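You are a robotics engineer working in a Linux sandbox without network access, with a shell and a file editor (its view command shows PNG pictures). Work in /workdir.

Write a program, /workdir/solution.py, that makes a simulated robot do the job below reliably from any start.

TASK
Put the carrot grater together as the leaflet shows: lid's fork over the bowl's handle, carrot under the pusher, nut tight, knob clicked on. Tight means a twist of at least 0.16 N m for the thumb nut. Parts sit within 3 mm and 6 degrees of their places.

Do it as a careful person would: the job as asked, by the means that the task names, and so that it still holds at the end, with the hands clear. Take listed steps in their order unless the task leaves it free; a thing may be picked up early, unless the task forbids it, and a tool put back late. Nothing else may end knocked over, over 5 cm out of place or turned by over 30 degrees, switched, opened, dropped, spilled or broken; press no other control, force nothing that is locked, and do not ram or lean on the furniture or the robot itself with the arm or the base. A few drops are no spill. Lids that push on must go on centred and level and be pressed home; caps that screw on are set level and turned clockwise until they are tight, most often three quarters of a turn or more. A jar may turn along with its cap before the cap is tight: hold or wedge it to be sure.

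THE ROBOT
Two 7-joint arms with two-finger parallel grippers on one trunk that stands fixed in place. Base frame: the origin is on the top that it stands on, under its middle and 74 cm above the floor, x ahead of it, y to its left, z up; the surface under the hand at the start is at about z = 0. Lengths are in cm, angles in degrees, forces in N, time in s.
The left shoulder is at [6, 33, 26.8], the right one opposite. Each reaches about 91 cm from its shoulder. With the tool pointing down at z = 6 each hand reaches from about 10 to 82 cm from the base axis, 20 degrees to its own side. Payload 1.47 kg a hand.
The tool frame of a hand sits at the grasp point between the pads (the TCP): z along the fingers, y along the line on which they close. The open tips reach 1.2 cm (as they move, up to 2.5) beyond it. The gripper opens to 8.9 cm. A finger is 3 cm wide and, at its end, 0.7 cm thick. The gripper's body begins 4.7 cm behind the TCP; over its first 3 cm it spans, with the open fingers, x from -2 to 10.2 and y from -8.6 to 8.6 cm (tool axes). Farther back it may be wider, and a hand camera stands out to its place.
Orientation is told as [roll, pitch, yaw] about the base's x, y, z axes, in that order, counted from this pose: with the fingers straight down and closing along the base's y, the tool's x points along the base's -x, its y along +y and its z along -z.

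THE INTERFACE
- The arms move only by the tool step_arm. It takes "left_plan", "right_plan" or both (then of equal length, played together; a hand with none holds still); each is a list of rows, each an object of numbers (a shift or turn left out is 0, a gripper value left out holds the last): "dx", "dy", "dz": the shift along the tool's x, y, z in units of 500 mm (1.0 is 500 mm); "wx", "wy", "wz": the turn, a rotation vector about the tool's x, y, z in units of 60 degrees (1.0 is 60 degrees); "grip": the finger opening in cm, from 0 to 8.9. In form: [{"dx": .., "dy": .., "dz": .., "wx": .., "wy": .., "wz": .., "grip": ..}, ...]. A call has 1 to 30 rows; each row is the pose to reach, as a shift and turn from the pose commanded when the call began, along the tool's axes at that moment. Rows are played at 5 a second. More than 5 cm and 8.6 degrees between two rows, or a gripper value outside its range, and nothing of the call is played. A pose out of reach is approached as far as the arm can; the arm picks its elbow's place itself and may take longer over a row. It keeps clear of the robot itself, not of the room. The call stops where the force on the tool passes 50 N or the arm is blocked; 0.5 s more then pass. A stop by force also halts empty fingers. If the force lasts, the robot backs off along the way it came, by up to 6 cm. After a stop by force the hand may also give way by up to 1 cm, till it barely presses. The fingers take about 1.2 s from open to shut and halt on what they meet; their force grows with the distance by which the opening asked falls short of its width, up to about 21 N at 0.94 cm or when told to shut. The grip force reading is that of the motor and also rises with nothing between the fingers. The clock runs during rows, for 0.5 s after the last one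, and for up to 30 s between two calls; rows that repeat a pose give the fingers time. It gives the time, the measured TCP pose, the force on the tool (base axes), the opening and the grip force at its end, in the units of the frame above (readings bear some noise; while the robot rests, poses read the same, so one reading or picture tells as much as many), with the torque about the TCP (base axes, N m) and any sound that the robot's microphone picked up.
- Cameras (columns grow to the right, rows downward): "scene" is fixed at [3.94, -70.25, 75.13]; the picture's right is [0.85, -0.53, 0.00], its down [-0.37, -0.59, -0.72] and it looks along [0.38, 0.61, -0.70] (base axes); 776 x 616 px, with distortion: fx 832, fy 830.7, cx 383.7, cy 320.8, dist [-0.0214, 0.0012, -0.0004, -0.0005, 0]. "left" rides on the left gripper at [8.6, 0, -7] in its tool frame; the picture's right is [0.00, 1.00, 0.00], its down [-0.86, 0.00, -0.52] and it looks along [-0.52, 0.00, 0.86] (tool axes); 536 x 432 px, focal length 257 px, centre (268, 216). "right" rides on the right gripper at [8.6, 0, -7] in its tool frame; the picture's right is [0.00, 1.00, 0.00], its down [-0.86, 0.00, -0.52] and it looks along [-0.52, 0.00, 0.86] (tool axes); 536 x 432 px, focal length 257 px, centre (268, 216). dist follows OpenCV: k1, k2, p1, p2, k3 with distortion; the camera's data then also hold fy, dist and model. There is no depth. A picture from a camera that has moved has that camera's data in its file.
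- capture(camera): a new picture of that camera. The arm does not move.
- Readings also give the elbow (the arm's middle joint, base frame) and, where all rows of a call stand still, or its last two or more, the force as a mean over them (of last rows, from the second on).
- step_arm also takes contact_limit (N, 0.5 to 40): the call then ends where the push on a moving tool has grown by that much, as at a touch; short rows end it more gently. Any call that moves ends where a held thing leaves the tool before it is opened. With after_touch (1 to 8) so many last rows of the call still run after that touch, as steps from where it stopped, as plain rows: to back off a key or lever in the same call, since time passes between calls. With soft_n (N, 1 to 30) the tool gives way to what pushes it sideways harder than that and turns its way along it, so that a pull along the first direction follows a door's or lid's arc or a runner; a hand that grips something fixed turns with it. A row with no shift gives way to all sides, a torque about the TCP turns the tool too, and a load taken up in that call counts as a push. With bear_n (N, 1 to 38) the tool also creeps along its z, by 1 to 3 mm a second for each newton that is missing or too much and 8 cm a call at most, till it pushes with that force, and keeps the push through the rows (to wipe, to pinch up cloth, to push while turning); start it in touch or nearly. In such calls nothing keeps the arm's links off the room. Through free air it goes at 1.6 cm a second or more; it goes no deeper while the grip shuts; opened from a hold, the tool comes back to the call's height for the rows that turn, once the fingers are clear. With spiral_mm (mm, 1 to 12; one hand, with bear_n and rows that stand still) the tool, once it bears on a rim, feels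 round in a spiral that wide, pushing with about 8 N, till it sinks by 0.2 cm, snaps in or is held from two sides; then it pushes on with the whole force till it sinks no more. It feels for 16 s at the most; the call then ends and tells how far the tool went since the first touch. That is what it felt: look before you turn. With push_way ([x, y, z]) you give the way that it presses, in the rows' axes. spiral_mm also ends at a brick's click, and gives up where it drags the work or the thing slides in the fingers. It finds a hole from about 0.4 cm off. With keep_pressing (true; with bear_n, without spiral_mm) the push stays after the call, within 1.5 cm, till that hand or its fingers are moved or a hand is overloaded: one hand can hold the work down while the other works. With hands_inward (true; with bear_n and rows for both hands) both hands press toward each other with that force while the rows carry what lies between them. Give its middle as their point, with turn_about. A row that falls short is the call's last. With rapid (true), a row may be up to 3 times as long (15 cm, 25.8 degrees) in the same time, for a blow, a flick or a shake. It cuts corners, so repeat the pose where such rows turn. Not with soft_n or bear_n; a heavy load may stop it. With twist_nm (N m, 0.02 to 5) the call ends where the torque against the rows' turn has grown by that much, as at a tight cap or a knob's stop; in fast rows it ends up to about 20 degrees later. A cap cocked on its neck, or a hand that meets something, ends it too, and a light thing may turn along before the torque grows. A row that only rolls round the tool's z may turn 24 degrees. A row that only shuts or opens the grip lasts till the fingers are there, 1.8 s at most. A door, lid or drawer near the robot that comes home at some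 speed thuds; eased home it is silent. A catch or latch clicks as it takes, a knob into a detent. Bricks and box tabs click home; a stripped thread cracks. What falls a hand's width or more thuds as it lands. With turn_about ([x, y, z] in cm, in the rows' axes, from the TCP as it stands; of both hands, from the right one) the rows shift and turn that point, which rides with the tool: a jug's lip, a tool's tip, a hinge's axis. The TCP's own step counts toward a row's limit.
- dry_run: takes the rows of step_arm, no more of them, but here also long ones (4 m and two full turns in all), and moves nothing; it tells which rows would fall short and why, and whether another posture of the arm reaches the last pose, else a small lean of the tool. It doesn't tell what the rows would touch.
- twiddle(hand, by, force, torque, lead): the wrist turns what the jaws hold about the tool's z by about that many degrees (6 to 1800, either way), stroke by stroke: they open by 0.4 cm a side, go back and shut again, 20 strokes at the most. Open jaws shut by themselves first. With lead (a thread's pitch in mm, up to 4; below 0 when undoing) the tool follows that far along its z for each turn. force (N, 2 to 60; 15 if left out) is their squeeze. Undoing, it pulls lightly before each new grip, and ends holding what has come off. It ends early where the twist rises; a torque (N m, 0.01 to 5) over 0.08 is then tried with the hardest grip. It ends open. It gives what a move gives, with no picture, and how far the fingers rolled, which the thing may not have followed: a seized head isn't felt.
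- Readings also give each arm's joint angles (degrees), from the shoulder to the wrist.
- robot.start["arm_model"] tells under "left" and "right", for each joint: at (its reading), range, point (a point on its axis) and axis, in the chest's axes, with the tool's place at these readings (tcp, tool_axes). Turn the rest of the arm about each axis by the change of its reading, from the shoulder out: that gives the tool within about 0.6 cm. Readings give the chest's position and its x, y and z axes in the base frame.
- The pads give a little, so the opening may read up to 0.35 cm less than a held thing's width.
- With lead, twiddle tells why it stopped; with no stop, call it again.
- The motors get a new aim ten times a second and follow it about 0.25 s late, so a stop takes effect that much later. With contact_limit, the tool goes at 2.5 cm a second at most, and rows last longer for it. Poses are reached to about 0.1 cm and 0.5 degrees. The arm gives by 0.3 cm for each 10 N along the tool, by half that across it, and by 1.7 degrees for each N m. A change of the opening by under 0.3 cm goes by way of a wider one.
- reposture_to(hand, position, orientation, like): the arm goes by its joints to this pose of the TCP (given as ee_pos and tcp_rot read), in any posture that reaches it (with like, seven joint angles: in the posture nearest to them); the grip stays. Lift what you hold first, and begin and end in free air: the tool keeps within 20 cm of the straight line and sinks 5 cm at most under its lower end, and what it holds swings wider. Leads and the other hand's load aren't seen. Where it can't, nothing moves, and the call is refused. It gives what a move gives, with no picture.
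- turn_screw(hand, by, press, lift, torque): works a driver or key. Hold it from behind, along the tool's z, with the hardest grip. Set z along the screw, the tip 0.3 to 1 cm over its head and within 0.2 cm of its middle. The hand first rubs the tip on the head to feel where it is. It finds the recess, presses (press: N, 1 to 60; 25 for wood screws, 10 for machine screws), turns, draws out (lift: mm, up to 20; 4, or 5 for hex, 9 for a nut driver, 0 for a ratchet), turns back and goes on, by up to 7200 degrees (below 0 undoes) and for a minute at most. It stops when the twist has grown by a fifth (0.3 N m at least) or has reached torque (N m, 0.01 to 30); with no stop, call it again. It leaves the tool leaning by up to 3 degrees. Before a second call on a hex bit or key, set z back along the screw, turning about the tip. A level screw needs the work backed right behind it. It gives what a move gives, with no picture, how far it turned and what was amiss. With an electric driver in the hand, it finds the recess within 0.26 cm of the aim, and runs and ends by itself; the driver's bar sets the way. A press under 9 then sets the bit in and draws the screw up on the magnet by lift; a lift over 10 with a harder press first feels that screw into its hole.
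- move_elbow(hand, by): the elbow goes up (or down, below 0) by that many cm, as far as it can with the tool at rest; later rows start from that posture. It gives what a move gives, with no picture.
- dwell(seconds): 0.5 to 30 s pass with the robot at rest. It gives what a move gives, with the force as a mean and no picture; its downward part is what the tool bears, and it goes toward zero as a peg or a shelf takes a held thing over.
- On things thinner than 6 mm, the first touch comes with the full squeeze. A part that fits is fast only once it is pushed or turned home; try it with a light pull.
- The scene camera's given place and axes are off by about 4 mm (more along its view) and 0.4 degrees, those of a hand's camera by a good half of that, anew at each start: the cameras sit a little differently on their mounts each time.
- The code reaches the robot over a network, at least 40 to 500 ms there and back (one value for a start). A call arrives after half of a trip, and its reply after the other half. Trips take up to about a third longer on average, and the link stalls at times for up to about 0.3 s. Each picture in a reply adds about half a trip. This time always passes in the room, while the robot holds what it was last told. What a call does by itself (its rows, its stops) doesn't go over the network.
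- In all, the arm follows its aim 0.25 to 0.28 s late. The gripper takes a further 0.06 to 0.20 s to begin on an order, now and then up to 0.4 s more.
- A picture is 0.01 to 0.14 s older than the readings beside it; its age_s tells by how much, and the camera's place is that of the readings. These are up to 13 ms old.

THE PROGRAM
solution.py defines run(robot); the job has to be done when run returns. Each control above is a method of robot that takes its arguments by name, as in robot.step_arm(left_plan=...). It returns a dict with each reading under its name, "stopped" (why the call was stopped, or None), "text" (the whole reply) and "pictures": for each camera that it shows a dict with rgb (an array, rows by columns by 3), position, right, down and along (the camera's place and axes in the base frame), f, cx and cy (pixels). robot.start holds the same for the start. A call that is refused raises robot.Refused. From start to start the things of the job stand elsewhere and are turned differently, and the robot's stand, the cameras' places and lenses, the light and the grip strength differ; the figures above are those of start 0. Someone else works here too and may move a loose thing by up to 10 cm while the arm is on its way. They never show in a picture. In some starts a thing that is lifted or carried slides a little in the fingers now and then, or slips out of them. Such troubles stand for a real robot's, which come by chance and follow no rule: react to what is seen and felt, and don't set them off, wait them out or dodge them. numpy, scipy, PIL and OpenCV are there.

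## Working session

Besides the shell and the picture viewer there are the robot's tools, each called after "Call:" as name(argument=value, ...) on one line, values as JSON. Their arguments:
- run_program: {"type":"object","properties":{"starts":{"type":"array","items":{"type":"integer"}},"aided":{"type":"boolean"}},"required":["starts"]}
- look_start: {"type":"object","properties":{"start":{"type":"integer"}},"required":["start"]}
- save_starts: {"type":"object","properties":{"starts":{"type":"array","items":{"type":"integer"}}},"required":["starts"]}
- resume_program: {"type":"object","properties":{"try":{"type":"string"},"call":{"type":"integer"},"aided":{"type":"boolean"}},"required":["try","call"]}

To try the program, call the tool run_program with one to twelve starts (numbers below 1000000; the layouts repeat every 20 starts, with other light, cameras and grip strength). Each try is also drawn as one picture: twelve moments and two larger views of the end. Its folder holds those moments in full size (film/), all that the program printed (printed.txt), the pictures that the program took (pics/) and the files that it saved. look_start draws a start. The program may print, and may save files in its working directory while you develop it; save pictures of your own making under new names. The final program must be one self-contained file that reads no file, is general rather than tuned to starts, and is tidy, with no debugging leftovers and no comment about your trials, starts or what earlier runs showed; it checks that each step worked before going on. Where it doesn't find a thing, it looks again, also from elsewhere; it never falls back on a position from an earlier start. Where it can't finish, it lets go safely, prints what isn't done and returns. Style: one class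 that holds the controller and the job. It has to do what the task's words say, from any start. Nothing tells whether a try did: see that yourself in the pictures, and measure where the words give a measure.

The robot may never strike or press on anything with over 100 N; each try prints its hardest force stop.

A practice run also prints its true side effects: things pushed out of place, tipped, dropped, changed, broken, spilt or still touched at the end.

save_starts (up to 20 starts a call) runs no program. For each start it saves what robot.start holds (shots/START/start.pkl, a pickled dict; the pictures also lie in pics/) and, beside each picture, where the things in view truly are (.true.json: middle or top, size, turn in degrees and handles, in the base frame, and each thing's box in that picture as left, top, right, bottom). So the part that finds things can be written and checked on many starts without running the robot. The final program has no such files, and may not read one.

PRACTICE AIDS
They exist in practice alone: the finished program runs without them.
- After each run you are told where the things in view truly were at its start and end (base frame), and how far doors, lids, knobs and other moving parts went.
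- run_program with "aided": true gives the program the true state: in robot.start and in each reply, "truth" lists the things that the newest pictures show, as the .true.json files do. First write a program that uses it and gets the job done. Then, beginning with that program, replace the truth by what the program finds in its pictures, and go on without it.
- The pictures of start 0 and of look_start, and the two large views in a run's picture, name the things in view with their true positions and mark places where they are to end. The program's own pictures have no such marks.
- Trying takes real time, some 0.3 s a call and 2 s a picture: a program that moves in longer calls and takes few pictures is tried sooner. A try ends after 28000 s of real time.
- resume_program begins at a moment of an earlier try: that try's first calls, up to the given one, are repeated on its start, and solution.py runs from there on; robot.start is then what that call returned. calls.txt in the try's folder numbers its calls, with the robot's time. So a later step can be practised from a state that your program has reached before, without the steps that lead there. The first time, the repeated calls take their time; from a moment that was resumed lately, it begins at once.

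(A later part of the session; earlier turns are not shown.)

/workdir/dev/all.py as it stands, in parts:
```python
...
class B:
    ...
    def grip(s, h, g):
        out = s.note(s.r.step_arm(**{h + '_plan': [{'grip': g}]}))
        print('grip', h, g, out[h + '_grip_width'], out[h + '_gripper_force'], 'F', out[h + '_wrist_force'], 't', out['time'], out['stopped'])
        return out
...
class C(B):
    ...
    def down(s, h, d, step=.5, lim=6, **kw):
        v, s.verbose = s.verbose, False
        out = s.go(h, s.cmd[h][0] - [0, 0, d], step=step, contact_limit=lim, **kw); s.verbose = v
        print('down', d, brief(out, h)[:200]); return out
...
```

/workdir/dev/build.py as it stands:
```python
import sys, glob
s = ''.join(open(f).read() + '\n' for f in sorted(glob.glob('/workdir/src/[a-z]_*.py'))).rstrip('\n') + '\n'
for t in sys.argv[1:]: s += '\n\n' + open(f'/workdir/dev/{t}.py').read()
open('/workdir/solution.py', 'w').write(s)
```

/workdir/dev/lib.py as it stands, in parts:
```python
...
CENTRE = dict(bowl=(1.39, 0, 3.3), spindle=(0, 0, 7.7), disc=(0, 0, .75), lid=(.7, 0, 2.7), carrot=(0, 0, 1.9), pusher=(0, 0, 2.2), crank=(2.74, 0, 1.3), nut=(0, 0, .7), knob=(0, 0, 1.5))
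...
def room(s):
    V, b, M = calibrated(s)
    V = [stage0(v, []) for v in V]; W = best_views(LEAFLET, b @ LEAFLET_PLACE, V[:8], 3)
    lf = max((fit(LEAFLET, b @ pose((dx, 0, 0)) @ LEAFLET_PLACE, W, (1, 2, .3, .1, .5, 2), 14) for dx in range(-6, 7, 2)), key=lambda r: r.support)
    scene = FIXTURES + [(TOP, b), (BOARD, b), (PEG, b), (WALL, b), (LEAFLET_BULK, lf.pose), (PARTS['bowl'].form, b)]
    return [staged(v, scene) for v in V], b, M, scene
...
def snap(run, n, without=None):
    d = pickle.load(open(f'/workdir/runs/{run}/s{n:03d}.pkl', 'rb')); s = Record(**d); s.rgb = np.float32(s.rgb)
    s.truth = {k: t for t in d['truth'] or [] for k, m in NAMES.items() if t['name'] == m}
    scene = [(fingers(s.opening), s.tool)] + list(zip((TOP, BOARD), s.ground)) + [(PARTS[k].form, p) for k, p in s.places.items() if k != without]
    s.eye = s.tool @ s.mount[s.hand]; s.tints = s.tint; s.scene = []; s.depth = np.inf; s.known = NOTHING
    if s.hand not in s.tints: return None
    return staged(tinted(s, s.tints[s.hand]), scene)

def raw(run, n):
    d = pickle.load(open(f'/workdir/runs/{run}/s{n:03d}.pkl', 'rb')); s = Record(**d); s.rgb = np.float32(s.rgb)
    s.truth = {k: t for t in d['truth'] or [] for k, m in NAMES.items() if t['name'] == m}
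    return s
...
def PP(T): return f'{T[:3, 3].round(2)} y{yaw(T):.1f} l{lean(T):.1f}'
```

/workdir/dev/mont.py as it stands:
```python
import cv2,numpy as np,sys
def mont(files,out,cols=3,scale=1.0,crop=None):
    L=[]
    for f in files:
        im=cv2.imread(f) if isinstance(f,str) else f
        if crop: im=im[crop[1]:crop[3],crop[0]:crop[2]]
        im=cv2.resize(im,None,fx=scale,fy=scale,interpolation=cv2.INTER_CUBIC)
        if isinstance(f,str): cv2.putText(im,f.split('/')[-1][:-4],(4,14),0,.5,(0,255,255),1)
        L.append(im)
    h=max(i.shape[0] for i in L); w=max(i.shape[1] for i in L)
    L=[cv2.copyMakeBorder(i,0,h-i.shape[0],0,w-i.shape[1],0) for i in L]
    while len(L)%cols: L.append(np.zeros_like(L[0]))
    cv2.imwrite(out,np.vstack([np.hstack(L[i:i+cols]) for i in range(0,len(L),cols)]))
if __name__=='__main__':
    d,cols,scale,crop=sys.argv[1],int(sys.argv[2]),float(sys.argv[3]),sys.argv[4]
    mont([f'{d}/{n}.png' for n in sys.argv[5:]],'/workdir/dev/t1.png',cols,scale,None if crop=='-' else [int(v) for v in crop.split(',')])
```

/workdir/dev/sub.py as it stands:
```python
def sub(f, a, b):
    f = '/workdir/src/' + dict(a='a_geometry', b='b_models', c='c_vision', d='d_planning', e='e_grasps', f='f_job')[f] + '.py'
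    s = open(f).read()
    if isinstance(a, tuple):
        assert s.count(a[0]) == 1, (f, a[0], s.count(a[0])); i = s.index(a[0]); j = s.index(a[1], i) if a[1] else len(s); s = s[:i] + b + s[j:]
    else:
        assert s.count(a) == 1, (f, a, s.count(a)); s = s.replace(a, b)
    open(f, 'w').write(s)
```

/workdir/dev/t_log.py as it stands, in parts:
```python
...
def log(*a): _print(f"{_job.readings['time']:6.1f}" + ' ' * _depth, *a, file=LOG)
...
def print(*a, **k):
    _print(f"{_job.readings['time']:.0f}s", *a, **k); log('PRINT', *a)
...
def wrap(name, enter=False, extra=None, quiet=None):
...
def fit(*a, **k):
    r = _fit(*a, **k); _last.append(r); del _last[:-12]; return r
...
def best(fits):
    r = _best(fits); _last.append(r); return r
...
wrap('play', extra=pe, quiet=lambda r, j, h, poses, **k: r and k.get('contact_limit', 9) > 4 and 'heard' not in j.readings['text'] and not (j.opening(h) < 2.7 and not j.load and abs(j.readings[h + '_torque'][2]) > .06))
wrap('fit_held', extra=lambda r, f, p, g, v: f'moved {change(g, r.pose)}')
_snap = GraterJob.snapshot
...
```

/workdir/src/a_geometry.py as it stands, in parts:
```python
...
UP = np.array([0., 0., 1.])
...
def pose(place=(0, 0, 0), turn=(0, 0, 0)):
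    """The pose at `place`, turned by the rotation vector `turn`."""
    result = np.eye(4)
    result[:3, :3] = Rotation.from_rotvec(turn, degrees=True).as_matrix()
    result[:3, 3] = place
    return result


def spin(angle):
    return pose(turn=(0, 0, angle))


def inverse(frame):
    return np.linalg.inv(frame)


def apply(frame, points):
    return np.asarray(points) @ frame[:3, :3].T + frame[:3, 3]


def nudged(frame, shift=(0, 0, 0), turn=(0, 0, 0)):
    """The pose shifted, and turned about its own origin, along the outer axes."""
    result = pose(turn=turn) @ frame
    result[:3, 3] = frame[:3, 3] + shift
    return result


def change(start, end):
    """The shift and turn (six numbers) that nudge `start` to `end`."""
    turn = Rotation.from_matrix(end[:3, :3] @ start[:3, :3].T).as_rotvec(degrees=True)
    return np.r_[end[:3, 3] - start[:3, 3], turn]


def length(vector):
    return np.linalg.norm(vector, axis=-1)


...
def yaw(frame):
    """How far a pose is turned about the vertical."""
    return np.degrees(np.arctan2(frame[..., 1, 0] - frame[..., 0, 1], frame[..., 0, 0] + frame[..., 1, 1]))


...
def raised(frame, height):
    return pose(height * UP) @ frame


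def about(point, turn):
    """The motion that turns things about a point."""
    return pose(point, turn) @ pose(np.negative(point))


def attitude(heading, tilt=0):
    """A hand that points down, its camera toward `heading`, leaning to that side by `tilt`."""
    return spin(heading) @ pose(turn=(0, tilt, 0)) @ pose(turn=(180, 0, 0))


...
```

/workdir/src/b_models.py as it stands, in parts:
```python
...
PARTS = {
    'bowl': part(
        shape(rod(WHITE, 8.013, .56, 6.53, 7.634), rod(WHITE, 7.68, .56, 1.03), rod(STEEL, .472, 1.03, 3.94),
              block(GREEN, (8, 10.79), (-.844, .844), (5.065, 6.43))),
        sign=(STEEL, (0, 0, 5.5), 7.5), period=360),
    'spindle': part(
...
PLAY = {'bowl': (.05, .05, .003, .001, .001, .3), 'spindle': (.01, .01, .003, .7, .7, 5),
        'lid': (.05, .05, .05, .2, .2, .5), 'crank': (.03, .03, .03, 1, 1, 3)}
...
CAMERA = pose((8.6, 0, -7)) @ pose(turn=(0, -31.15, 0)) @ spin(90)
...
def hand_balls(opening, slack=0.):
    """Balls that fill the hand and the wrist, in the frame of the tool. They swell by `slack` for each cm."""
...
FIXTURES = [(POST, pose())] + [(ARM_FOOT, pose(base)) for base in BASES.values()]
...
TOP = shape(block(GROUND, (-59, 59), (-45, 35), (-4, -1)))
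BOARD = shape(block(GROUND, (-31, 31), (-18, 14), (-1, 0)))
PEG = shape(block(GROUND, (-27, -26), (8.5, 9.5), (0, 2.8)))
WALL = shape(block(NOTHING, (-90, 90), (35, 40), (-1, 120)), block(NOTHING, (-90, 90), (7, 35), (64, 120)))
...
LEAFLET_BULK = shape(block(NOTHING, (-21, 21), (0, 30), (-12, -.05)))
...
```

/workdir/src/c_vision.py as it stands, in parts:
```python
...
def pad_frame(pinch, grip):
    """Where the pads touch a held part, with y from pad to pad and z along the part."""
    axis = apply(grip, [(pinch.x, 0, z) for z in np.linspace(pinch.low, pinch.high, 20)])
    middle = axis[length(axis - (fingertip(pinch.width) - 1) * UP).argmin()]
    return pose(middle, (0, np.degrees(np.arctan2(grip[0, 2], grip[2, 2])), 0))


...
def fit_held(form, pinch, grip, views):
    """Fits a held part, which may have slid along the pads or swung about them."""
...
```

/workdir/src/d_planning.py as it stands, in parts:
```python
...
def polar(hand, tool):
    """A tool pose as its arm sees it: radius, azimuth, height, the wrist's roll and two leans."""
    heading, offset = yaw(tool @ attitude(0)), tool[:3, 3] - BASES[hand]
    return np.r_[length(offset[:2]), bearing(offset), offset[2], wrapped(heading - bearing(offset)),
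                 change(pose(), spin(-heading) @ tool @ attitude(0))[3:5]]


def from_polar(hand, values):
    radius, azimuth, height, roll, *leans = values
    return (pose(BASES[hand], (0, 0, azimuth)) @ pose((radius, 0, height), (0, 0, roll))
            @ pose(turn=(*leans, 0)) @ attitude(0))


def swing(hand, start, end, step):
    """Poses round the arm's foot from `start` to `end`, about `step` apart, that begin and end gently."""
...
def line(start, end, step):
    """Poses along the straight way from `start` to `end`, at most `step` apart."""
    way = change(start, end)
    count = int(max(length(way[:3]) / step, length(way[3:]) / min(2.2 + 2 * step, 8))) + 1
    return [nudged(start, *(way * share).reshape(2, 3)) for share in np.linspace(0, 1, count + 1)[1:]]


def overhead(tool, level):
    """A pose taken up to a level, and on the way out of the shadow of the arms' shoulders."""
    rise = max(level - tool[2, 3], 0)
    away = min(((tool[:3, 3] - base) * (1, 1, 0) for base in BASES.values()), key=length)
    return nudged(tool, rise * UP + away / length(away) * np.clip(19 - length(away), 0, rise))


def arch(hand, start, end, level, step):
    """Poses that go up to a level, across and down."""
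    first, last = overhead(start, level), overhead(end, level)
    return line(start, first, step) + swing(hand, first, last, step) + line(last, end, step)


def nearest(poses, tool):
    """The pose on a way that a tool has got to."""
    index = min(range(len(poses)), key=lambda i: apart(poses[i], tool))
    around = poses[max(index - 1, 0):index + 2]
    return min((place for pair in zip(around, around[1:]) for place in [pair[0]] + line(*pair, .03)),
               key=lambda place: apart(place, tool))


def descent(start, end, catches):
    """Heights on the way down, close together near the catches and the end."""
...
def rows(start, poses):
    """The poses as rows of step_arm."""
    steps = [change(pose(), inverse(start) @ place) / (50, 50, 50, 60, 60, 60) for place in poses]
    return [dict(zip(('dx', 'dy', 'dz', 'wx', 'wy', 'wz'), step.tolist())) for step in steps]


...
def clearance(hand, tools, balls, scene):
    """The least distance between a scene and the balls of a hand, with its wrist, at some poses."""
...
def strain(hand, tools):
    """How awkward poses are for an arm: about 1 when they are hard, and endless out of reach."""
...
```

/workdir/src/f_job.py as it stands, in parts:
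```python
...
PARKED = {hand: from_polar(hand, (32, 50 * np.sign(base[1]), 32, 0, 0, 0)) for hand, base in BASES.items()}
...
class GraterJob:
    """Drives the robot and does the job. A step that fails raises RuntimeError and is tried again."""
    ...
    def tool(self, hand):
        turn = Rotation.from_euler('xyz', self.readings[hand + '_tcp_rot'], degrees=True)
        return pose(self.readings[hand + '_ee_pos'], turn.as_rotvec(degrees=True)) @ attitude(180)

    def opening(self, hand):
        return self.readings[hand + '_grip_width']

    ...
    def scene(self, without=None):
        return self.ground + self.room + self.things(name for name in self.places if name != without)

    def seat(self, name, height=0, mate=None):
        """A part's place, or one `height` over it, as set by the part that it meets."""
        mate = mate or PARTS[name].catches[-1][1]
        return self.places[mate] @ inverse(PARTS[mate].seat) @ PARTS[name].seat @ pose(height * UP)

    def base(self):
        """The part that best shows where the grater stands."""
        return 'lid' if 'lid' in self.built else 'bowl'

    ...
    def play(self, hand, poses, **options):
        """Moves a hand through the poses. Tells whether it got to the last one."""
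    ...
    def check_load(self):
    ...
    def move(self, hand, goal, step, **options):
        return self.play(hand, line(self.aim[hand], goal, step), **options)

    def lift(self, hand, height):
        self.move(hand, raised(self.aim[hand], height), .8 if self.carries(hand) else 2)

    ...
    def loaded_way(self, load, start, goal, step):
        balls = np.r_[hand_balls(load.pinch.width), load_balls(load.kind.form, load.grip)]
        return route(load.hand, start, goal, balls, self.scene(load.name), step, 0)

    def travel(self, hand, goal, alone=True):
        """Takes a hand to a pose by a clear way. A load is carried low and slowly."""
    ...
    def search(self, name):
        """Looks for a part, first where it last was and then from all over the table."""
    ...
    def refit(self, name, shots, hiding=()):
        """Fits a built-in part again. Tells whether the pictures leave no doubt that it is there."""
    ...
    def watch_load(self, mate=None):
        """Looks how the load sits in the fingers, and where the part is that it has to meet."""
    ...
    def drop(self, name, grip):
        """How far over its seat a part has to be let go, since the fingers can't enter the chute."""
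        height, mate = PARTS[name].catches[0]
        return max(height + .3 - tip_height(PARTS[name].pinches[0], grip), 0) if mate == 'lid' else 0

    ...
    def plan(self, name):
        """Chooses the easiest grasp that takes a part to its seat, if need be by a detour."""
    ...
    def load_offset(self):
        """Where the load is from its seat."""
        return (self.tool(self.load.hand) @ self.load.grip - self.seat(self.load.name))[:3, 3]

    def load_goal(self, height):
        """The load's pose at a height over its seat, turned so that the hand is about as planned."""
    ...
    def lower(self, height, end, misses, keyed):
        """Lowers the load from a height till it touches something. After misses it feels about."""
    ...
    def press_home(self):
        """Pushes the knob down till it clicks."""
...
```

```bash
cd /workdir && export OMP_NUM_THREADS=1 OPENBLAS_NUM_THREADS=1 && cat > /tmp/e.py <<'E'
import sys; sys.path.insert(0,'/workdir/dev')
from sub import sub
sub('b',"(8.83, 'spindle'), (1.2, 'bowl'))),","(8.83, 'spindle'), (1.5, 'spindle'))),")
sub('f',("# A part that keeps catching is tried","TIGHT = "),'''# A part that keeps catching is tried with these shifts (toward the camera, aside) and steps of turn.
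TRIALS = ((0, 0, 0), (0, 0, 0), (-.12, 0, 0), (.12, 0, 0), (0, 0, 1), (0, 0, -1), (0, .12, 0), (0, -.12, 0),
          (-.24, 0, 0), (.24, 0, 0), (0, 0, 2), (0, 0, -2), (-.12, .12, 1), (.12, -.12, -1), (-.12, -.12, -1),
          (.12, .12, 1))

''')
sub('f',"back=back, rest=back @ grip, clicked=False)","back=back, rest=back @ grip,\n                            bias=np.zeros(3), clicked=False)")
sub('f',("    def lower(self, height, end, misses, keyed):","    def press_home(self):"),'''    def lower(self, height, end, shift, turn):
        """Lowers the load from a height, a little shifted and turned, till it touches something."""
        load = self.load
        shift = load.bias + spin(yaw(self.aim[load.hand] @ attitude(0)))[:3, :2] @ shift
        tools = [nudged(self.load_goal(level), shift, turn * UP) @ inverse(load.grip)
                 for level in descent(height, end, [catch for catch, _ in load.kind.catches])]
        stops = self.stops(load.name, load.grip, self.load_goal(0))
        if clearance(load.hand, stops, hand_balls(self.opening(load.hand)), self.scene()) < -.3:
            raise RuntimeError(f'the {load.name} has shifted too far in the fingers')
        if self.move(load.hand, tools[0], .5, contact_limit=6):
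            self.play(load.hand, tools, contact_limit=4 if load.name == 'pusher' else 2.5)

    def wiggle(self):
        """Bears lightly on the spindle while the load circles and twists, so that the squares can meet."""
        hand, start = self.load.hand, self.aim[self.load.hand]
        hub, height = (start @ self.load.grip)[:3, 3], self.tool(hand)[2, 3]
        poses = [nudged(about(hub, 12 * np.sin(2 * np.pi * phase) * UP) @ start,
                        .15 * np.sqrt(abs(np.sin(np.pi * phase))) * spin(5 * 360 * phase)[:3, 0])
                 for phase in np.arange(1, 31) / 30]
        self.readings = self.robot.step_arm(**{hand + '_plan': rows(start, poses)}, bear_n=2.5,
                                            push_way=(-UP @ start[:3, :3]).tolist())
        self.aim[hand] = self.tool(hand) if self.readings['stopped'] else raised(start, self.tool(hand)[2, 3] - height)
        self.check_load()

    def ease(self):
        """Lifts the load off a catch. If it is still pushed aside then, it is off centre and gives way."""
        load = self.load
        self.lift(load.hand, .45)
        self.readings = self.robot.dwell(seconds=1)
        self.check_load()
        push = np.multiply(self.readings[load.hand + '_wrist_force'], (1, 1, 0))
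        if length(push) > 1.2:
            load.bias += .13 * push / length(push)

    def insert(self):
        """Takes the load onto its seat. Where it catches, it is wiggled, or lifted and tried again."""
        load, self.touched = self.load, True
        catches, offset = load.kind.catches, self.load_offset()
        catch, height, misses = catches[0], min(offset[2], catches[0][0] + 1.5), 0
        squared = load.kind.key == ('spindle', 90)
        if length(offset[:2]) > .6:
            height = catch[0] + 1.5
            self.travel(load.hand, self.load_goal(height) @ inverse(load.grip))
        for _ in TRIALS:
            self.watch_load(catch[1])
            *shift, turn = TRIALS[misses]
            turn *= (20 if squared else 1.5) * (catch == catches[-1])
            end = self.drop(load.name, load.grip)
            self.lower(height, end if end > .1 else -.25, shift, turn)
            height = self.load_offset()[2]
            if height < end + (.9 if load.name == 'knob' else .3):
                return
            met = min(catches, key=lambda other: abs(other[0] - height))
            catch, misses = met, misses + 1 if met == catch else 1
            if squared:
                self.wiggle()
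            if self.load_offset()[2] < min(height, catch[0]) - .3:
                misses = 0
            else:
                self.ease()
            height = self.load_offset()[2]
        raise RuntimeError(f'the {load.name} did not go in')

''')
sub('f',"""                    if name in PLAY and name != self.base():
                        self.refit(name, shots)
""","""                    if name in PLAY and name != self.base():
                        self.places[name][:2, 3] = self.places[self.base()][:2, 3]
                        self.refit(name, shots)
""")
sub('d',("def arch(hand","def nearest("),'''def arch(hand, start, end, level, reach, step):
    """Poses that go up to a level, across at no more than `reach` from the arm's foot, and down."""
    first, last = overhead(start, level), overhead(end, level)
    drawn_in = [from_polar(hand, np.r_[reach, values[1:]])
                for values in (polar(hand, first), polar(hand, last)) if values[0] > reach]
    stations = [first, *drawn_in, last]
    across = [place for leg in zip(stations, stations[1:]) for place in swing(hand, *leg, step)]
    return line(start, first, step) + across + line(last, end, step)


''')
sub('d',("    for level in np.arange(max(min(start[2, 3]","def strain("),'''    levels = np.arange(max(min(start[2, 3], end[2, 3]), lowest), 50, 2.5)
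    far = max(polar(hand, start)[0], polar(hand, end)[0])
    ways = product(levels, [retreat for retreat in (0, 10, 20, 30) if retreat == 0 or far - retreat > 25])
    for level, retreat in sorted(ways, key=sum):
        if clearance(hand, arch(hand, start, end, level, far - retreat + 1, 1.5), balls, scene) > margin:
            return arch(hand, start, end, level, far - retreat + 1, step)
    return []


''')
E
python3 /tmp/e.py; grep -n "reaches\|plan spindle" runs/033_start39/log.txt | head -8 | cut -c1-150; cat > /tmp/a.py <<'E'
import sys; sys.path.insert(0,'/workdir/dev')
from lib import *
exec(open('/workdir/src/f_job.py').read())
def TT(T): return f'{T[:3,3].round(1)} h{yaw(T @ attitude(0)):.0f} t{np.degrees(np.arctan2(-T[2, 0],-T[2,2])):.0f}'
s=raw('033_start39',len(glob.glob('/workdir/runs/033_start39/s*.pkl')))
for n in range(17,40):
    s=raw('033_start39',n)
    if len(s.places)==9: break
j=GraterJob.__new__(GraterJob); j.ground=list(zip((TOP,BOARD),s.ground)); j.room=list(zip([f for f,_ in FIXTURES]+[PEG,WALL,LEAFLET_BULK],s.room)); j.places=s.places
print(n,PP(j.places['spindle']),PP(s.room[-1]))
j.aim=dict(PARKED); j.spoilt=[]; j.clues={}; j.park=lambda h:0
def reaches(h,*p):
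    print([len(x) for x in p],end=' '); return all(p)
j.reaches=reaches
t=time.time(); p=j.plan('spindle'); print(p.hand,TT(p.tool),TT(p.stops[-1]),p.detour,p.cost,time.time()-t)
for x in j.loaded_way(p,p.hover,p.stops[0],6): print(TT(x))
E
python3 /tmp/a.py
```

```text
31: 117.0    reaches left <4> <1> <0> <2> = False [4, 1, 0, 2]
32: 117.0    reaches left <4> <1> <0> <2> = False [4, 1, 0, 2]
33: 117.0    reaches left <4> <1> <0> <2> = False [4, 1, 0, 2]
34: 117.0    reaches left <4> <1> <0> <2> = False [4, 1, 0, 2]
35: 117.0    reaches left <4> <1> <0> <2> = False [4, 1, 0, 2]
36: 157.8    reaches right <0> <1> <5> <2> = False [0, 1, 5, 2]
37: 157.8    reaches right <0> <1> <5> <2> = False [0, 1, 5, 2]
38: 157.8    reaches right <0> <1> <5> <2> = False [0, 1, 5, 2]
18 [57.08 24.31  2.25] y-2.6 l97.7 [55.25 -1.22  0.54] y-89.9 l59.4
[5, 1, 0, 2] [5, 1, 0, 2] [5, 1, 5, 2] left [58.2 24.3  4.1] h-3 t-12 [19.2 -3.   5.1] h27 t-12 True 1.8679924245033577 7.386264324188232
[58.2 24.3 14.1] h-3 t-12
[58.2 24.3 19.1] h-3 t-12
[53.8 25.  19.1] h-3 t-12
[49.3 25.7 19.1] h-3 t-12
[48.7 23.8 19.1] h-1 t-12
[46.7 19.  19.1] h2 t-12
[43.  12.8 19.1] h7 t-12
[37.7  6.7 19.1] h12 t-12
[31.4  1.9 19.1] h18 t-12
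[25.4 -1.1 19.1] h23 t-12
[20.9 -2.6 19.1] h26 t-12
[19.2 -3.  19.1] h27 t-12
[19.2 -3.  14.1] h27 t-12
[19.2 -3.   9.1] h27 t-12
```

```bash
cd /workdir && python3 - <<'E'
import re,glob
for f in sorted(glob.glob('runs/03[0-5]_start*/log.txt')):
    L=open(f).read().split('\n')
    for i,l in enumerate(L):
        if 'slipped' in l and 'PRINT' in l:
            print(f[5:-8],l.strip()[:70])
            pre=[x for x in L[max(0,i-12):i] if 'TRUE' in x or ' play ' in x or 'set_grip' in x][-2:]
            for x in pre: print('   <',re.sub(' +',' ',x)[:170])
            post=[x for x in L[i:i+30] if 'TRUE' in x][:1]
            for x in post: print('   >',re.sub(' +',' ',x)[:170])
E
```

```text
030_start15 264.9  PRINT the disc slipped out of the fingers; trying again
   <  257.3 set_grip right 0 = None 3.0 F 28.1
   <  260.2 #26 right [ 43.38 -28.09 9.47] h-3 t-30 TRUE [44.0, -28.1, 6.7] y-3.0 t0
   >  320.4 #32 right [ 43.39 -27.95 9.43] h-2 t-30 TRUE [43.9, -27.9, 6.8] y-2.0 t0
033_start23 359.6 PRINT Trouble: the disc slipped out of the fingers.
   <  334.5 #41 right [39.14 -2.58 10.86] h-102 t41 TRUE [39.3, -1.7, 7.7] y3.0 t4
   <  338.0 play right <13> = False {'contact_limit': 6} at [39.33 -2.61 10.9 ] h-83 t41 off [ 0.21 -0.03 -0.28] F [0.3, -1.7, 0.8] T [-0.03, 0.0, -0.01] g 2.9 stopped in row 
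   >  367.1 #42 right [39.22 -1.97 22.84] h-59 t-0 TRUE [44.6, -30.0, 1.8] y-22.0 t0
033_start32 187.6 PRINT Trouble: the spindle slipped out of the fingers.
   <  177.5 #20 right [23.68 6.03 20.73] h76 t0 TRUE [23.7, 6.2, 12.9] y-103.0 t0
   <  187.6 play right <3> = False at [39.73 -1.56 24.14] h45 t5 off [0.52 0.43 2.32] F [0.1, 0.7, -0.7] T [-0.01, 0.01, -0.02] g 1.59 
   >  192.6 #21 right [39.14 -2. 22.91] h90 t0 TRUE [34.1, -7.1, 8.0] y-113.0 t63
033_start34 362.4 PRINT Trouble: the disc slipped out of the fingers.
   <  353.1 set_grip right 0 = None 2.98 F 27.4
   <  355.9 #34 right [ 41.37 -25.36 9.16] h137 t36 TRUE [42.0, -25.7, 6.7] y47.0 t6
   >  369.3 #35 right [39.1 7.96 22.75] h90 t0 TRUE [42.2, -25.3, 1.5] y48.0 t6
033_start36 699.8 PRINT Trouble: the crank slipped out of the fingers.
   <  692.1 #58 right [ 37.64 -36.99 2.65] h58 t-0 TRUE [36.7, -39.8, 1.3] y-108.0 t0
   <  694.0 set_grip right 0 = None 2.3 F 23.8
   >  706.0 #59 right [ 40.37 -37.8 23.56] h-8 t-15 TRUE [36.7, -39.8, 1.3] y-108.0 t0
033_start36 728.4 PRINT Trouble: the crank slipped out of the fingers.
   <  720.5 #61 right [ 37.67 -37.11 2.69] h-93 t0 TRUE [36.7, -39.8, 1.3] y-108.0 t0
   <  722.2 set_grip right 0 = None 2.3 F 24.2
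   >  735.4 #62 right [ 40.49 -37.61 23.7 ] h-7 t-15 TRUE [36.8, -39.7, 1.3] y-110.0 t0
033_start36 1126.7 PRINT Trouble: the knob slipped out of the fingers.
   < 1115.4 set_grip right 0 = None 2.31 F 23.6
   < 1118.0 #84 right [ 24.45 -36.27 8.57] h-10 t15 TRUE [24.1, -36.2, 6.6] y-77.0 t0
   > 1132.5 #85 right [33.9 -1.97 22.9 ] h-60 t-0 TRUE [53.0, -56.1, 1.5] y126.0 t180
033_start36 1418.6 PRINT Trouble: the knob slipped out of the fingers.
   < 1410.6 set_grip right 0 = None 2.38 F 24.2
   < 1413.1 #131 right [ 56.59 -45.79 8.03] h-11 t-17 TRUE [57.8, -46.0, 6.2] y72.0 t87
   > 1425.6 #132 right [34.24 -1.9 22.99] h-60 t-0 TRUE [61.1, -38.8, 1.1] y-52.0 t87
035_start22 616.0 PRINT Trouble: the pusher slipped out of the fingers.
   <  608.0 set_grip left 0 = None 3.76 F 24.0
   <  610.6 #62 left [48.41 19.09 11.23] h-61 t-15 TRUE [48.5, 18.9, 8.1] y-99.0 t0
   >  621.7 #63 left [ 39.21 -11.93 22.62] h-60 t0 TRUE [48.4, 21.9, 1.8] y-106.0 t82
035_start28 250.2 PRINT Trouble: the disc slipped out of the fingers.
   <  243.1 play right <72> = False {'contact_limit': 2.5} at [34.65 2.08 9.73] h-65 t42 off [-0.08 0.04 -0.44] F [-0.5, -1.5, 0.2] T [-0.02, 0.01, 0.06] g 2.89 stopped in row
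   <  244.5 #28 right [34.53 2.11 11.62] h-65 t42 TRUE [34.0, 3.1, 8.4] y131.0 t1
   >  255.5 #29 right [34.2 3.05 22.85] h-60 t-0 TRUE [34.1, 3.0, 6.6] y130.0 t0
035_start28 572.7 PRINT Trouble: the crank slipped out of the fingers.
   <  564.2 #57 left [19.66 21.76 3.98] h-35 t15 TRUE [22.1, 20.9, 2.3] y-20.0 t0
   <  566.3 set_grip left 0 = None 2.36 F 27.8
   >  578.3 #58 left [21.82 19.87 23.6 ] h-40 t-15 TRUE [19.6, 22.1, 2.3] y-5.0 t0
```

```bash
cd /workdir && python3 - <<'E'
import re,glob,collections,numpy as np
D=collections.defaultdict(list)
for f in sorted(glob.glob('runs/03[3-5]_start*/log.txt')):
    cur=None
    for l in open(f):
        m=re.search(r'> install (\w+)',l)
        if m: cur=m.group(1)
        m=re.search(r'fit_held.* s([.\d]+) e(\d+)\) moved \[(.*)\]',l)
        if m:
            mv=np.array(m.group(3).split(),float); D[cur].append(float(m.group(1)))
            if float(m.group(1))<.4 or np.linalg.norm(mv[:3])>.45: print(f[5:-8],l.split()[0],cur,m.group(1),m.group(2),mv)
for k,v in D.items(): print(k,len(v),np.percentile(v,[0,5,25,50,95]).round(2))
E
```

```text
033_start23 327.8 disc 0.62 198 [ 0.57  0.    0.17 -4.33  0.93 -5.5 ]
033_start25 1247.6 crank 0.77 265 [ 0.49  0.12  0.29 -3.18  4.39 -0.3 ]
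033_start27 160.9 spindle 0.50 142 [ 1.1   0.04 -0.43  5.69  5.43 -4.07]
033_start27 179.5 spindle 0.63 177 [-0.53  0.02  0.18 -0.51 -4.1   0.12]
033_start28 625.9 crank 0.64 88 [ 0.41 -0.1  -0.4   0.61  0.63 -0.15]
033_start32 177.5 spindle 0.28 293 [ 0.58  0.11  0.92 -0.71  4.6   3.08]
034_start25 502.3 None 0.22 69 [-0.22 -0.05 -0.34  2.53  2.73  2.51]
035_start26 1714.4 crank 0.71 140 [-0.34  0.01  0.36 -0.66  0.59 -0.52]
035_start28 209.5 disc 0.49 305 [ 0.57 -0.03  0.17 -4.38  2.4  -5.  ]
spindle 31 [0.28 0.46 0.5  0.57 0.64]
disc 114 [0.4  0.48 0.61 0.65 0.73]
lid 26 [0.5  0.55 0.57 0.61 0.67]
carrot 26 [0.61 0.62 0.66 0.72 0.79]
pusher 27 [0.47 0.48 0.54 0.56 0.66]
crank 315 [0.53 0.62 0.71 0.75 0.81]
nut 18 [0.57 0.58 0.6  0.64 0.75]
knob 39 [0.42 0.42 0.44 0.48 0.69]
None 1 [0.22 0.22 0.22 0.22 0.22]
```

```bash
cd /workdir && export OMP_NUM_THREADS=1 OPENBLAS_NUM_THREADS=1 && cat > /tmp/e.py <<'E'
import sys; sys.path.insert(0,'/workdir/dev')
from sub import sub
sub('c',("    pads, down = pad_frame(pinch, grip), CAMERA[:3, 1]","\n\n# ---------------------------------------------------------------- finding things"),'''    def slid(slide):
        return fit(form, slide @ grip, views, (.4, .03, .4, .7, 6, 4), 14, pad_frame(pinch, slide @ grip))

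    pads, down = pad_frame(pinch, grip), CAMERA[:3, 1]
    firm = fit(form, grip, views, (.02, .02, .02, .3, .3, .3), pads=pads)
    slides = [pose(), pose(.6 * down), pose(-.6 * down)] + [about(pads[:3, 3], (0, turn, 0)) for turn in (-8, 8)]
    loose = best(map(slid, slides))
    if loose.support < .45:
        loose = best([loose] + [slid(pose(-depth * grip[:3, 2])) for depth in np.arange(.8, form.radius, .8)])
    return loose if loose.support > 1.08 * firm.support else firm
''')
sub('f',"if result.support < .25:\n            raise RuntimeError(f'the {load.name} does not look","if result.support < .33:\n            raise RuntimeError(f'the {load.name} does not look")
E
python3 /tmp/e.py; cat > /tmp/a.py <<'E'
import sys; sys.path.insert(0,'/workdir/dev')
from lib import *
v=snap('033_start32',20); name,grip=v.load; k=PARTS[name]
t=time.time(); r=fit_held(k.form,k.pinches[0],grip,[v]); print(r.support,change(grip,r.pose),apply(v.tool@r.pose,CENTRE[name]),v.truth[name]['centre'],time.time()-t)
E
python3 /tmp/a.py
cat >> dev/t_log.py <<'E'
E
python3 - <<'E'
s=open('/workdir/dev/t_log.py').read()
s=s.replace("wrap('fit_held'","""for n in ('wiggle', 'ease'): wrap(n, extra=lambda r, j: f"H {j.load_offset()} F {j.readings[j.load.hand + '_wrist_force']} bias {j.load.bias} {j.readings['stopped'] or ''}")
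wrap('fit_held'""")
open('/workdir/dev/t_log.py','w').write(s)
E
python3 dev/build.py t_log && python3 -c "import solution" ; rm -f log.txt
```

```text
0.5919857350987745 [ 0.109  0.107  3.945 -0.617 -0.279  2.066] [23.739  6.173 12.8  ] [23.7, 6.2, 12.9] 1.7060575485229492
```

Call:
run_program(starts=[40,41,42,45,49,50,51,53,55,57,58,59], aided=true)

```text
start 40: the program ran to its end; ended at 1031 s after 417 calls; force stops 0; side effects: none; picture: runs/036_start40/film.png
truly, at the start (base frame, cm): drive spindle middle [52.2, 33.5, 8.7], turned 103.0 degrees; grating disc middle [41.7, -26.9, 1.8], turned -39.0 degrees; grater lid middle [25.4, 27.6, 3.7], turned 84.0 degrees; carrot piece middle [17.2, -26.6, 1.3], turned 88.0 degrees; food pusher middle [24.1, 3.8, 3.2], turned -155.0 degrees; crank arm middle [22.9, -9.0, 2.3], turned 55.0 degrees; thumb nut middle [50.5, -2.7, 1.7], turned 158.0 degrees; crank knob middle [25.2, -30.8, 1.5], turned 59.0 degrees; leaflet middle [64.2, 3.0, 13.3], turned -90.0 degrees; grater bowl middle [39.2, 1.6, 4.3], turned -90.0 degrees; grater board middle [37.2, 3.0, 1.9], turned -90.0 degrees
truly, at the end (base frame, cm): drive spindle middle [39.2, 3.0, 9.5], turned 84.0 degrees; grating disc middle [39.2, 3.0, 6.6], turned -8.0 degrees; grater lid middle [39.2, 2.3, 9.1], turned -90.0 degrees; food pusher middle [39.1, 7.6, 12.1], turned -169.0 degrees; crank arm middle [39.2, 0.2, 15.9], turned -90.0 degrees; thumb nut middle [39.2, 3.0, 16.7], turned 47.0 degrees; crank knob middle [39.2, -2.8, 17.2], turned 35.0 degrees
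1031s The grater is put together.
touches {'spindle': 1, 'disc': 1, 'lid': 1, 'carrot': 1, 'crank': 1, 'nut': 1, 'knob': 1} real 2020

start 41: the program ran to its end; ended at 989 s after 421 calls; force stops 0; side effects: none; picture: runs/036_start41/film.png
truly, at the start (base frame, cm): drive spindle middle [51.2, 11.0, 8.7], turned 2.0 degrees; grating disc middle [36.5, -30.0, 1.5], turned 78.0 degrees; grater lid middle [38.5, 33.3, 3.7], turned -26.0 degrees; carrot piece middle [23.0, -5.3, 2.9], turned 38.0 degrees; food pusher middle [55.4, 35.5, 2.2], turned -99.0 degrees; crank arm middle [23.3, -13.1, 2.3], turned -100.0 degrees; thumb nut middle [17.2, -22.7, 0.7], turned -166.0 degrees; leaflet middle [64.9, 1.8, 13.3], turned -90.0 degrees; grater bowl middle [39.2, 1.6, 4.3], turned -90.0 degrees; grater board middle [37.2, 3.0, 1.9], turned -90.0 degrees
truly, at the end (base frame, cm): drive spindle middle [39.2, 3.0, 9.5], turned -96.0 degrees; grating disc middle [39.2, 3.0, 6.6], turned 177.0 degrees; grater lid middle [39.2, 2.3, 9.1], turned -90.0 degrees; food pusher middle [39.2, 7.6, 12.1], turned -168.0 degrees; crank arm middle [39.2, 0.2, 15.9], turned -90.0 degrees; thumb nut middle [39.2, 3.0, 16.7], turned 178.0 degrees; crank knob middle [39.2, -2.8, 17.2], turned -145.0 degrees
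989s The grater is put together.
touches {'spindle': 1, 'lid': 2, 'crank': 1, 'nut': 3, 'knob': 2} real 1925

start 42: the program ran to its end; ended at 1084 s after 438 calls; force stops 0; side effects: none; picture: runs/036_start42/film.png
truly, at the start (base frame, cm): drive spindle middle [57.3, 16.3, 7.7], turned 97.0 degrees; grating disc middle [35.1, -36.3, 1.8], turned -56.0 degrees; grater lid middle [25.7, 13.1, 3.7], turned -63.0 degrees; carrot piece middle [16.2, -32.2, 1.9], turned 121.0 degrees; food pusher middle [48.5, 18.9, 3.2], turned -99.0 degrees; crank arm middle [25.1, -13.5, 2.3], turned -134.0 degrees; thumb nut middle [18.4, -18.4, 0.7], turned 43.0 degrees; crank knob middle [21.9, -40.8, 2.5], turned -85.0 degrees; grater bowl middle [39.2, -13.4, 4.3], turned -90.0 degrees; leaflet middle [64.2, -12.0, 13.3], turned -90.0 degrees; grater board middle [37.2, -12.0, 1.9], turned -90.0 degrees
truly, at the end (base frame, cm): drive spindle middle [39.2, -12.0, 9.5], turned -6.0 degrees; grating disc middle [39.2, -12.0, 6.6], turned -93.0 degrees; grater lid middle [39.2, -12.7, 9.1], turned -90.0 degrees; food pusher middle [39.1, -7.4, 12.1], turned -99.0 degrees; crank arm middle [39.2, -14.8, 15.9], turned -90.0 degrees; thumb nut middle [39.2, -12.0, 16.7], turned 68.0 degrees; crank knob middle [39.2, -17.8, 17.2], turned -75.0 degrees
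1084s The grater is put together.
touches {'spindle': 1, 'disc': 1, 'lid': 1, 'pusher': 1, 'crank': 1, 'nut': 1, 'knob': 1} real 2126

start 45: the program ran to its end; ended at 971 s after 406 calls; force stops 0; side effects: none; picture: runs/036_start45/film.png
truly, at the start (base frame, cm): drive spindle middle [44.3, 13.6, 8.7], turned 88.0 degrees; grating disc middle [49.6, -47.9, 1.8], turned 85.0 degrees; grater lid middle [26.6, 3.6, 3.7], turned -19.0 degrees; carrot piece middle [28.6, -52.3, 1.9], turned 65.0 degrees; food pusher middle [46.9, -3.8, 3.2], turned -153.0 degrees; crank arm middle [14.4, -25.1, 1.3], turned -46.0 degrees; thumb nut middle [27.4, -20.6, 1.7], turned -11.0 degrees; crank knob middle [18.3, -41.6, 1.5], turned 110.0 degrees; grater bowl middle [39.2, -18.4, 4.3], turned -90.0 degrees; grater board middle [37.2, -17.0, 1.9], turned -90.0 degrees; leaflet middle [64.2, -17.0, 13.3], turned -90.0 degrees
truly, at the end (base frame, cm): drive spindle middle [39.2, -17.0, 9.5], turned -5.0 degrees; grating disc middle [39.2, -17.0, 6.6], turned 89.0 degrees; grater lid middle [39.2, -17.6, 9.1], turned -90.0 degrees; carrot piece middle [39.0, -12.4, 8.0], turned 130.0 degrees; food pusher middle [39.1, -12.3, 12.1], turned -148.0 degrees; crank arm middle [39.2, -19.7, 15.9], turned -89.0 degrees; thumb nut middle [39.2, -17.0, 16.7], turned -156.0 degrees; crank knob middle [39.3, -22.8, 17.2], turned 73.0 degrees
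971s The grater is put together.
touches {'spindle': 1, 'disc': 1, 'lid': 1, 'crank': 5, 'nut': 2, 'knob': 1} real 1932

start 49: the program ran to its end; ended at 643 s after 240 calls; force stops 0; side effects: none; picture: runs/036_start49/film.png
truly, at the start (base frame, cm): drive spindle middle [54.1, 14.7, 7.7], turned 73.0 degrees; grating disc middle [43.7, -36.7, 1.8], turned 3.0 degrees; grater lid middle [27.0, 8.5, 3.7], turned -59.0 degrees; carrot piece middle [16.2, -43.2, 1.9], turned -19.0 degrees; food pusher middle [23.0, -18.0, 3.2], turned -33.0 degrees; crank arm middle [41.4, -52.7, 1.3], turned 150.0 degrees; thumb nut middle [18.7, -27.6, 0.7], turned 155.0 degrees; crank knob middle [19.0, -35.5, 1.5], turned 137.0 degrees; grater bowl middle [39.2, -18.4, 4.3], turned -90.0 degrees; grater board middle [37.2, -17.0, 1.9], turned -90.0 degrees; leaflet middle [64.8, -18.0, 13.3], turned -90.0 degrees
truly, at the end (base frame, cm): drive spindle middle [39.2, -16.9, 9.5], turned 20.0 degrees; grating disc middle [39.2, -17.0, 6.6], turned 21.0 degrees; grater lid middle [39.2, -17.6, 9.1], turned -89.0 degrees; carrot piece middle [39.2, -12.5, 8.0], turned 123.0 degrees; food pusher middle [23.0, -18.0, 3.2], turned -33.0 degrees; crank arm middle [41.4, -52.7, 1.3], turned 150.0 degrees; thumb nut middle [18.7, -27.6, 0.7], turned 155.0 degrees; crank knob middle [19.0, -35.5, 1.5], turned 137.0 degrees
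244s Trouble: the disc slipped out of the fingers.
484s Trouble: the carrot does not sit in its place.
636s Trouble: the carrot is nowhere to be seen.
643s Not done: put the carrot in, put the pusher in, put the crank in, put the nut in, tighten the nut, put the knob in, point the crank along the handle.
touches {'spindle': 1, 'disc': 1, 'lid': 1, 'carrot': 1} real 1089

start 50: the program ran to its end; ended at 1006 s after 441 calls; force stops 0; side effects: none; picture: runs/036_start50/film.png
truly, at the start (base frame, cm): drive spindle middle [49.7, 11.4, 8.7], turned 51.0 degrees; grating disc middle [44.9, -43.9, 1.8], turned 12.0 degrees; grater lid middle [30.4, 10.2, 3.7], turned 15.0 degrees; carrot piece middle [20.5, -51.0, 1.9], turned -22.0 degrees; food pusher middle [28.7, -4.6, 3.2], turned 27.0 degrees; crank arm middle [28.8, -40.8, 2.3], turned -50.0 degrees; thumb nut middle [26.0, -15.8, 1.7], turned 133.0 degrees; crank knob middle [15.5, -40.3, 1.5], turned 36.0 degrees; grater bowl middle [39.2, -18.4, 4.3], turned -90.0 degrees; grater board middle [37.2, -17.0, 1.9], turned -90.0 degrees; leaflet middle [64.6, -17.0, 13.3], turned -90.0 degrees
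truly, at the end (base frame, cm): drive spindle middle [39.2, -17.0, 9.5], turned -95.0 degrees; grating disc middle [39.2, -17.0, 6.6], turned -2.0 degrees; grater lid middle [39.2, -17.7, 9.1], turned -90.0 degrees; carrot piece middle [39.0, -12.4, 8.0], turned 52.0 degrees; food pusher middle [39.2, -12.4, 12.1], turned 48.0 degrees; crank arm middle [39.2, -19.8, 15.9], turned -89.0 degrees; thumb nut middle [39.2, -17.0, 16.7], turned -22.0 degrees; crank knob middle [39.3, -22.8, 17.2], turned 23.0 degrees
161s Trouble: the spindle slipped out of the fingers.
637s Trouble: the nut is not between the fingers.
1006s The grater is put together.
touches {'spindle': 1, 'disc': 3, 'lid': 1, 'pusher': 1, 'crank': 1, 'nut': 1, 'knob': 1} real 1947

start 51: the program ran to its end; ended at 1064 s after 459 calls; force stops 0; side effects: none; picture: runs/036_start51/film.png
truly, at the start (base frame, cm): drive spindle middle [49.3, 41.2, 1.3], turned 40.0 degrees; grating disc middle [45.8, -34.1, 1.6], turned -82.0 degrees; grater lid middle [35.5, 23.7, 3.7], turned -174.0 degrees; carrot piece middle [21.7, -13.5, 2.9], turned -160.0 degrees; food pusher middle [50.9, 22.9, 3.2], turned 81.0 degrees; crank arm middle [22.4, 0.3, 2.3], turned -45.0 degrees; thumb nut middle [13.7, -10.9, 0.7], turned -164.0 degrees; crank knob middle [22.9, -29.0, 2.5], turned 57.0 degrees; leaflet middle [64.9, -0.3, 13.3], turned -89.0 degrees; grater bowl middle [39.2, -3.4, 4.3], turned -90.0 degrees; grater board middle [37.2, -2.0, 1.9], turned -90.0 degrees
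truly, at the end (base frame, cm): drive spindle middle [39.2, -2.1, 9.5], turned 84.0 degrees; grating disc middle [39.2, -2.0, 6.6], turned 87.0 degrees; grater lid middle [39.2, -2.7, 9.1], turned -90.0 degrees; food pusher middle [39.2, 2.6, 12.1], turned 42.0 degrees; crank arm middle [39.2, -4.8, 15.9], turned -91.0 degrees; thumb nut middle [39.2, -2.1, 16.7], turned 78.0 degrees; crank knob middle [39.2, -7.9, 17.2], turned 154.0 degrees
348s Trouble: the lid slipped out of the fingers.
403s Trouble: the lid slipped out of the fingers.
584s Trouble: the pusher is not where it was.
1064s The grater is put together.
touches {'spindle': 1, 'disc': 2, 'lid': 1, 'crank': 1, 'nut': 1, 'knob': 1} real 2021

start 53: the program ran to its end; ended at 986 s after 428 calls; force stops 0; side effects: none; picture: runs/036_start53/film.png
truly, at the start (base frame, cm): drive spindle middle [50.7, 4.6, 8.7], turned -140.0 degrees; grating disc middle [43.2, -41.2, 1.8], turned -28.0 degrees; grater lid middle [24.0, 5.8, 3.7], turned -12.0 degrees; carrot piece middle [30.6, -52.1, 1.3], turned -2.0 degrees; food pusher middle [58.1, 9.6, 2.2], turned -176.0 degrees; crank arm middle [23.4, -32.4, 2.3], turned -49.0 degrees; thumb nut middle [26.4, -8.1, 1.7], turned -156.0 degrees; crank knob middle [24.5, -46.9, 2.5], turned -64.0 degrees; grater bowl middle [39.2, -18.4, 4.3], turned -90.0 degrees; grater board middle [37.2, -17.0, 1.9], turned -90.0 degrees; leaflet middle [65.0, -19.6, 13.3], turned -90.0 degrees
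truly, at the end (base frame, cm): drive spindle middle [39.2, -17.1, 9.5], turned 174.0 degrees; grating disc middle [39.2, -17.1, 6.6], turned -2.0 degrees; grater lid middle [39.2, -17.8, 9.1], turned -90.0 degrees; food pusher middle [39.2, -12.5, 12.1], turned 113.0 degrees; crank arm middle [39.2, -19.8, 15.9], turned -90.0 degrees; thumb nut middle [39.2, -17.1, 16.7], turned 112.0 degrees; crank knob middle [39.2, -22.9, 17.2], turned -38.0 degrees
237s Trouble: the disc slipped out of the fingers.
268s Trouble: the disc is not between the fingers.
986s The grater is put together.
touches {'spindle': 2, 'disc': 1, 'lid': 1, 'pusher': 1, 'crank': 1, 'nut': 1, 'knob': 1} real 1949

start 55: the program ran to its end; ended at 990 s after 384 calls; force stops 0; side effects: none; picture: runs/036_start55/film.png
truly, at the start (base frame, cm): drive spindle middle [52.2, 27.5, 8.7], turned 177.0 degrees; grating disc middle [43.8, -28.1, 1.8], turned -3.0 degrees; grater lid middle [35.5, 21.0, 3.7], turned -99.0 degrees; carrot piece middle [22.7, -4.5, 2.9], turned -166.0 degrees; food pusher middle [49.5, 17.6, 3.2], turned -175.0 degrees; crank arm middle [22.9, -27.7, 2.3], turned -80.0 degrees; thumb nut middle [27.8, 3.7, 1.7], turned 92.0 degrees; crank knob middle [19.7, -18.1, 1.5], turned -171.0 degrees; leaflet middle [65.0, -3.4, 13.3], turned -90.0 degrees; grater bowl middle [39.2, -3.4, 4.3], turned -90.0 degrees; grater board middle [37.2, -2.0, 1.9], turned -90.0 degrees
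truly, at the end (base frame, cm): drive spindle middle [39.2, -2.1, 9.5], turned 83.0 degrees; grating disc middle [39.2, -2.1, 6.6], turned -3.0 degrees; grater lid middle [39.2, -2.7, 9.1], turned -90.0 degrees; food pusher middle [39.1, 2.5, 12.1], turned 109.0 degrees; crank arm middle [39.2, -4.8, 15.9], turned -91.0 degrees; thumb nut middle [39.2, -2.1, 16.7], turned -108.0 degrees; crank knob middle [39.1, -7.9, 17.2], turned 129.0 degrees
989s The grater is put together.
touches {'lid': 1, 'pusher': 1, 'crank': 2, 'nut': 1, 'knob': 1} real 1879

start 57: the program ran to its end; ended at 937 s after 406 calls; force stops 0; side effects: none; picture: runs/036_start57/film.png
truly, at the start (base frame, cm): drive spindle middle [54.9, 23.7, 7.7], turned -32.0 degrees; grating disc middle [38.9, -36.9, 1.4], turned 8.0 degrees; grater lid middle [28.7, 25.8, 3.7], turned 33.0 degrees; carrot piece middle [25.2, -8.5, 2.9], turned -48.0 degrees; food pusher middle [46.7, 21.7, 3.2], turned -122.0 degrees; crank arm middle [22.7, 1.6, 2.3], turned 24.0 degrees; thumb nut middle [28.1, -32.1, 1.7], turned 163.0 degrees; crank knob middle [14.8, -18.8, 1.5], turned -49.0 degrees; grater bowl middle [39.2, -3.4, 4.3], turned -90.0 degrees; grater board middle [37.2, -2.0, 1.9], turned -90.0 degrees; leaflet middle [64.2, -2.0, 13.3], turned -90.0 degrees
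truly, at the end (base frame, cm): drive spindle middle [39.2, -2.1, 9.5], turned -96.0 degrees; grating disc middle [39.2, -2.1, 6.6], turned 177.0 degrees; grater lid middle [39.1, -2.7, 9.1], turned -90.0 degrees; food pusher middle [39.1, 2.5, 12.1], turned -171.0 degrees; crank arm middle [39.2, -4.8, 15.9], turned -90.0 degrees; thumb nut middle [39.2, -2.1, 16.7], turned 116.0 degrees; crank knob middle [39.2, -7.9, 17.2], turned -18.0 degrees
436s Trouble: the pusher is not where it was.
937s The grater is put together.
touches {'spindle': 1, 'disc': 1, 'lid': 1, 'crank': 1, 'nut': 1, 'knob': 1} real 1853

start 58: the program ran to its end; ended at 1293 s after 584 calls; force stops 0; side effects: none; picture: runs/036_start58/film.png
truly, at the start (base frame, cm): drive spindle middle [47.9, 15.2, 8.7], turned -135.0 degrees; grating disc middle [31.1, -31.1, 1.4], turned -85.0 degrees; grater lid middle [35.0, 22.1, 3.7], turned -89.0 degrees; carrot piece middle [51.2, 1.7, 2.9], turned 118.0 degrees; food pusher middle [48.2, 38.0, 1.7], turned -4.0 degrees; crank arm middle [14.8, -7.0, 1.3], turned 149.0 degrees; grater bowl middle [39.2, 1.6, 4.3], turned -90.0 degrees; grater board middle [37.2, 3.0, 1.9], turned -90.0 degrees; leaflet middle [64.2, 3.0, 13.3], turned -90.0 degrees
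truly, at the end (base frame, cm): drive spindle middle [39.2, 3.0, 9.5], turned -96.0 degrees; grating disc middle [39.2, 3.0, 6.6], turned -93.0 degrees; grater lid middle [39.3, 2.3, 9.1], turned -89.0 degrees; food pusher middle [39.2, 7.6, 12.1], turned 162.0 degrees; crank arm middle [39.2, 0.2, 15.9], turned -90.0 degrees; thumb nut middle [39.2, 3.0, 16.7], turned 43.0 degrees; crank knob middle [39.2, -2.8, 17.2], turned 118.0 degrees
683s Trouble: the pusher did not go in.
1293s The grater is put together.
touches {'spindle': 1, 'disc': 9, 'lid': 3, 'pusher': 18, 'crank': 1, 'nut': 3, 'knob': 2} real 2505

start 59: the program ran to its end; ended at 1210 s after 576 calls; force stops 0; side effects: none; picture: runs/036_start59/film.png
truly, at the start (base frame, cm): drive spindle middle [64.7, 24.0, 1.3], turned 48.0 degrees; grating disc middle [38.9, -38.7, 1.7], turned 104.0 degrees; grater lid middle [35.8, 12.2, 3.7], turned -91.0 degrees; carrot piece middle [21.6, -35.4, 2.9], turned 20.0 degrees; food pusher middle [45.8, 27.9, 1.7], turned -143.0 degrees; crank arm middle [27.4, -12.8, 2.3], turned -93.0 degrees; thumb nut middle [23.1, -10.9, 1.7], turned 87.0 degrees; crank knob middle [19.5, -17.0, 1.5], turned -88.0 degrees; grater bowl middle [39.2, -8.4, 4.3], turned -90.0 degrees; grater board middle [37.2, -7.0, 1.9], turned -90.0 degrees; leaflet middle [64.3, -1.6, 13.3], turned -90.0 degrees
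truly, at the end (base frame, cm): drive spindle middle [39.2, -7.1, 9.5], turned 85.0 degrees; grating disc middle [39.2, -7.0, 6.6], turned -3.0 degrees; grater lid middle [39.2, -7.7, 9.1], turned -90.0 degrees; food pusher middle [39.1, -2.4, 12.1], turned 171.0 degrees; crank arm middle [39.3, -9.8, 15.9], turned -89.0 degrees; thumb nut middle [39.2, -7.1, 16.7], turned -15.0 degrees; crank knob middle [39.3, -12.9, 17.2], turned -115.0 degrees
658s Trouble: the pusher did not go in.
1210s The grater is put together.
touches {'spindle': 2, 'disc': 2, 'lid': 1, 'pusher': 19, 'crank': 1, 'knob': 1} real 2396
```

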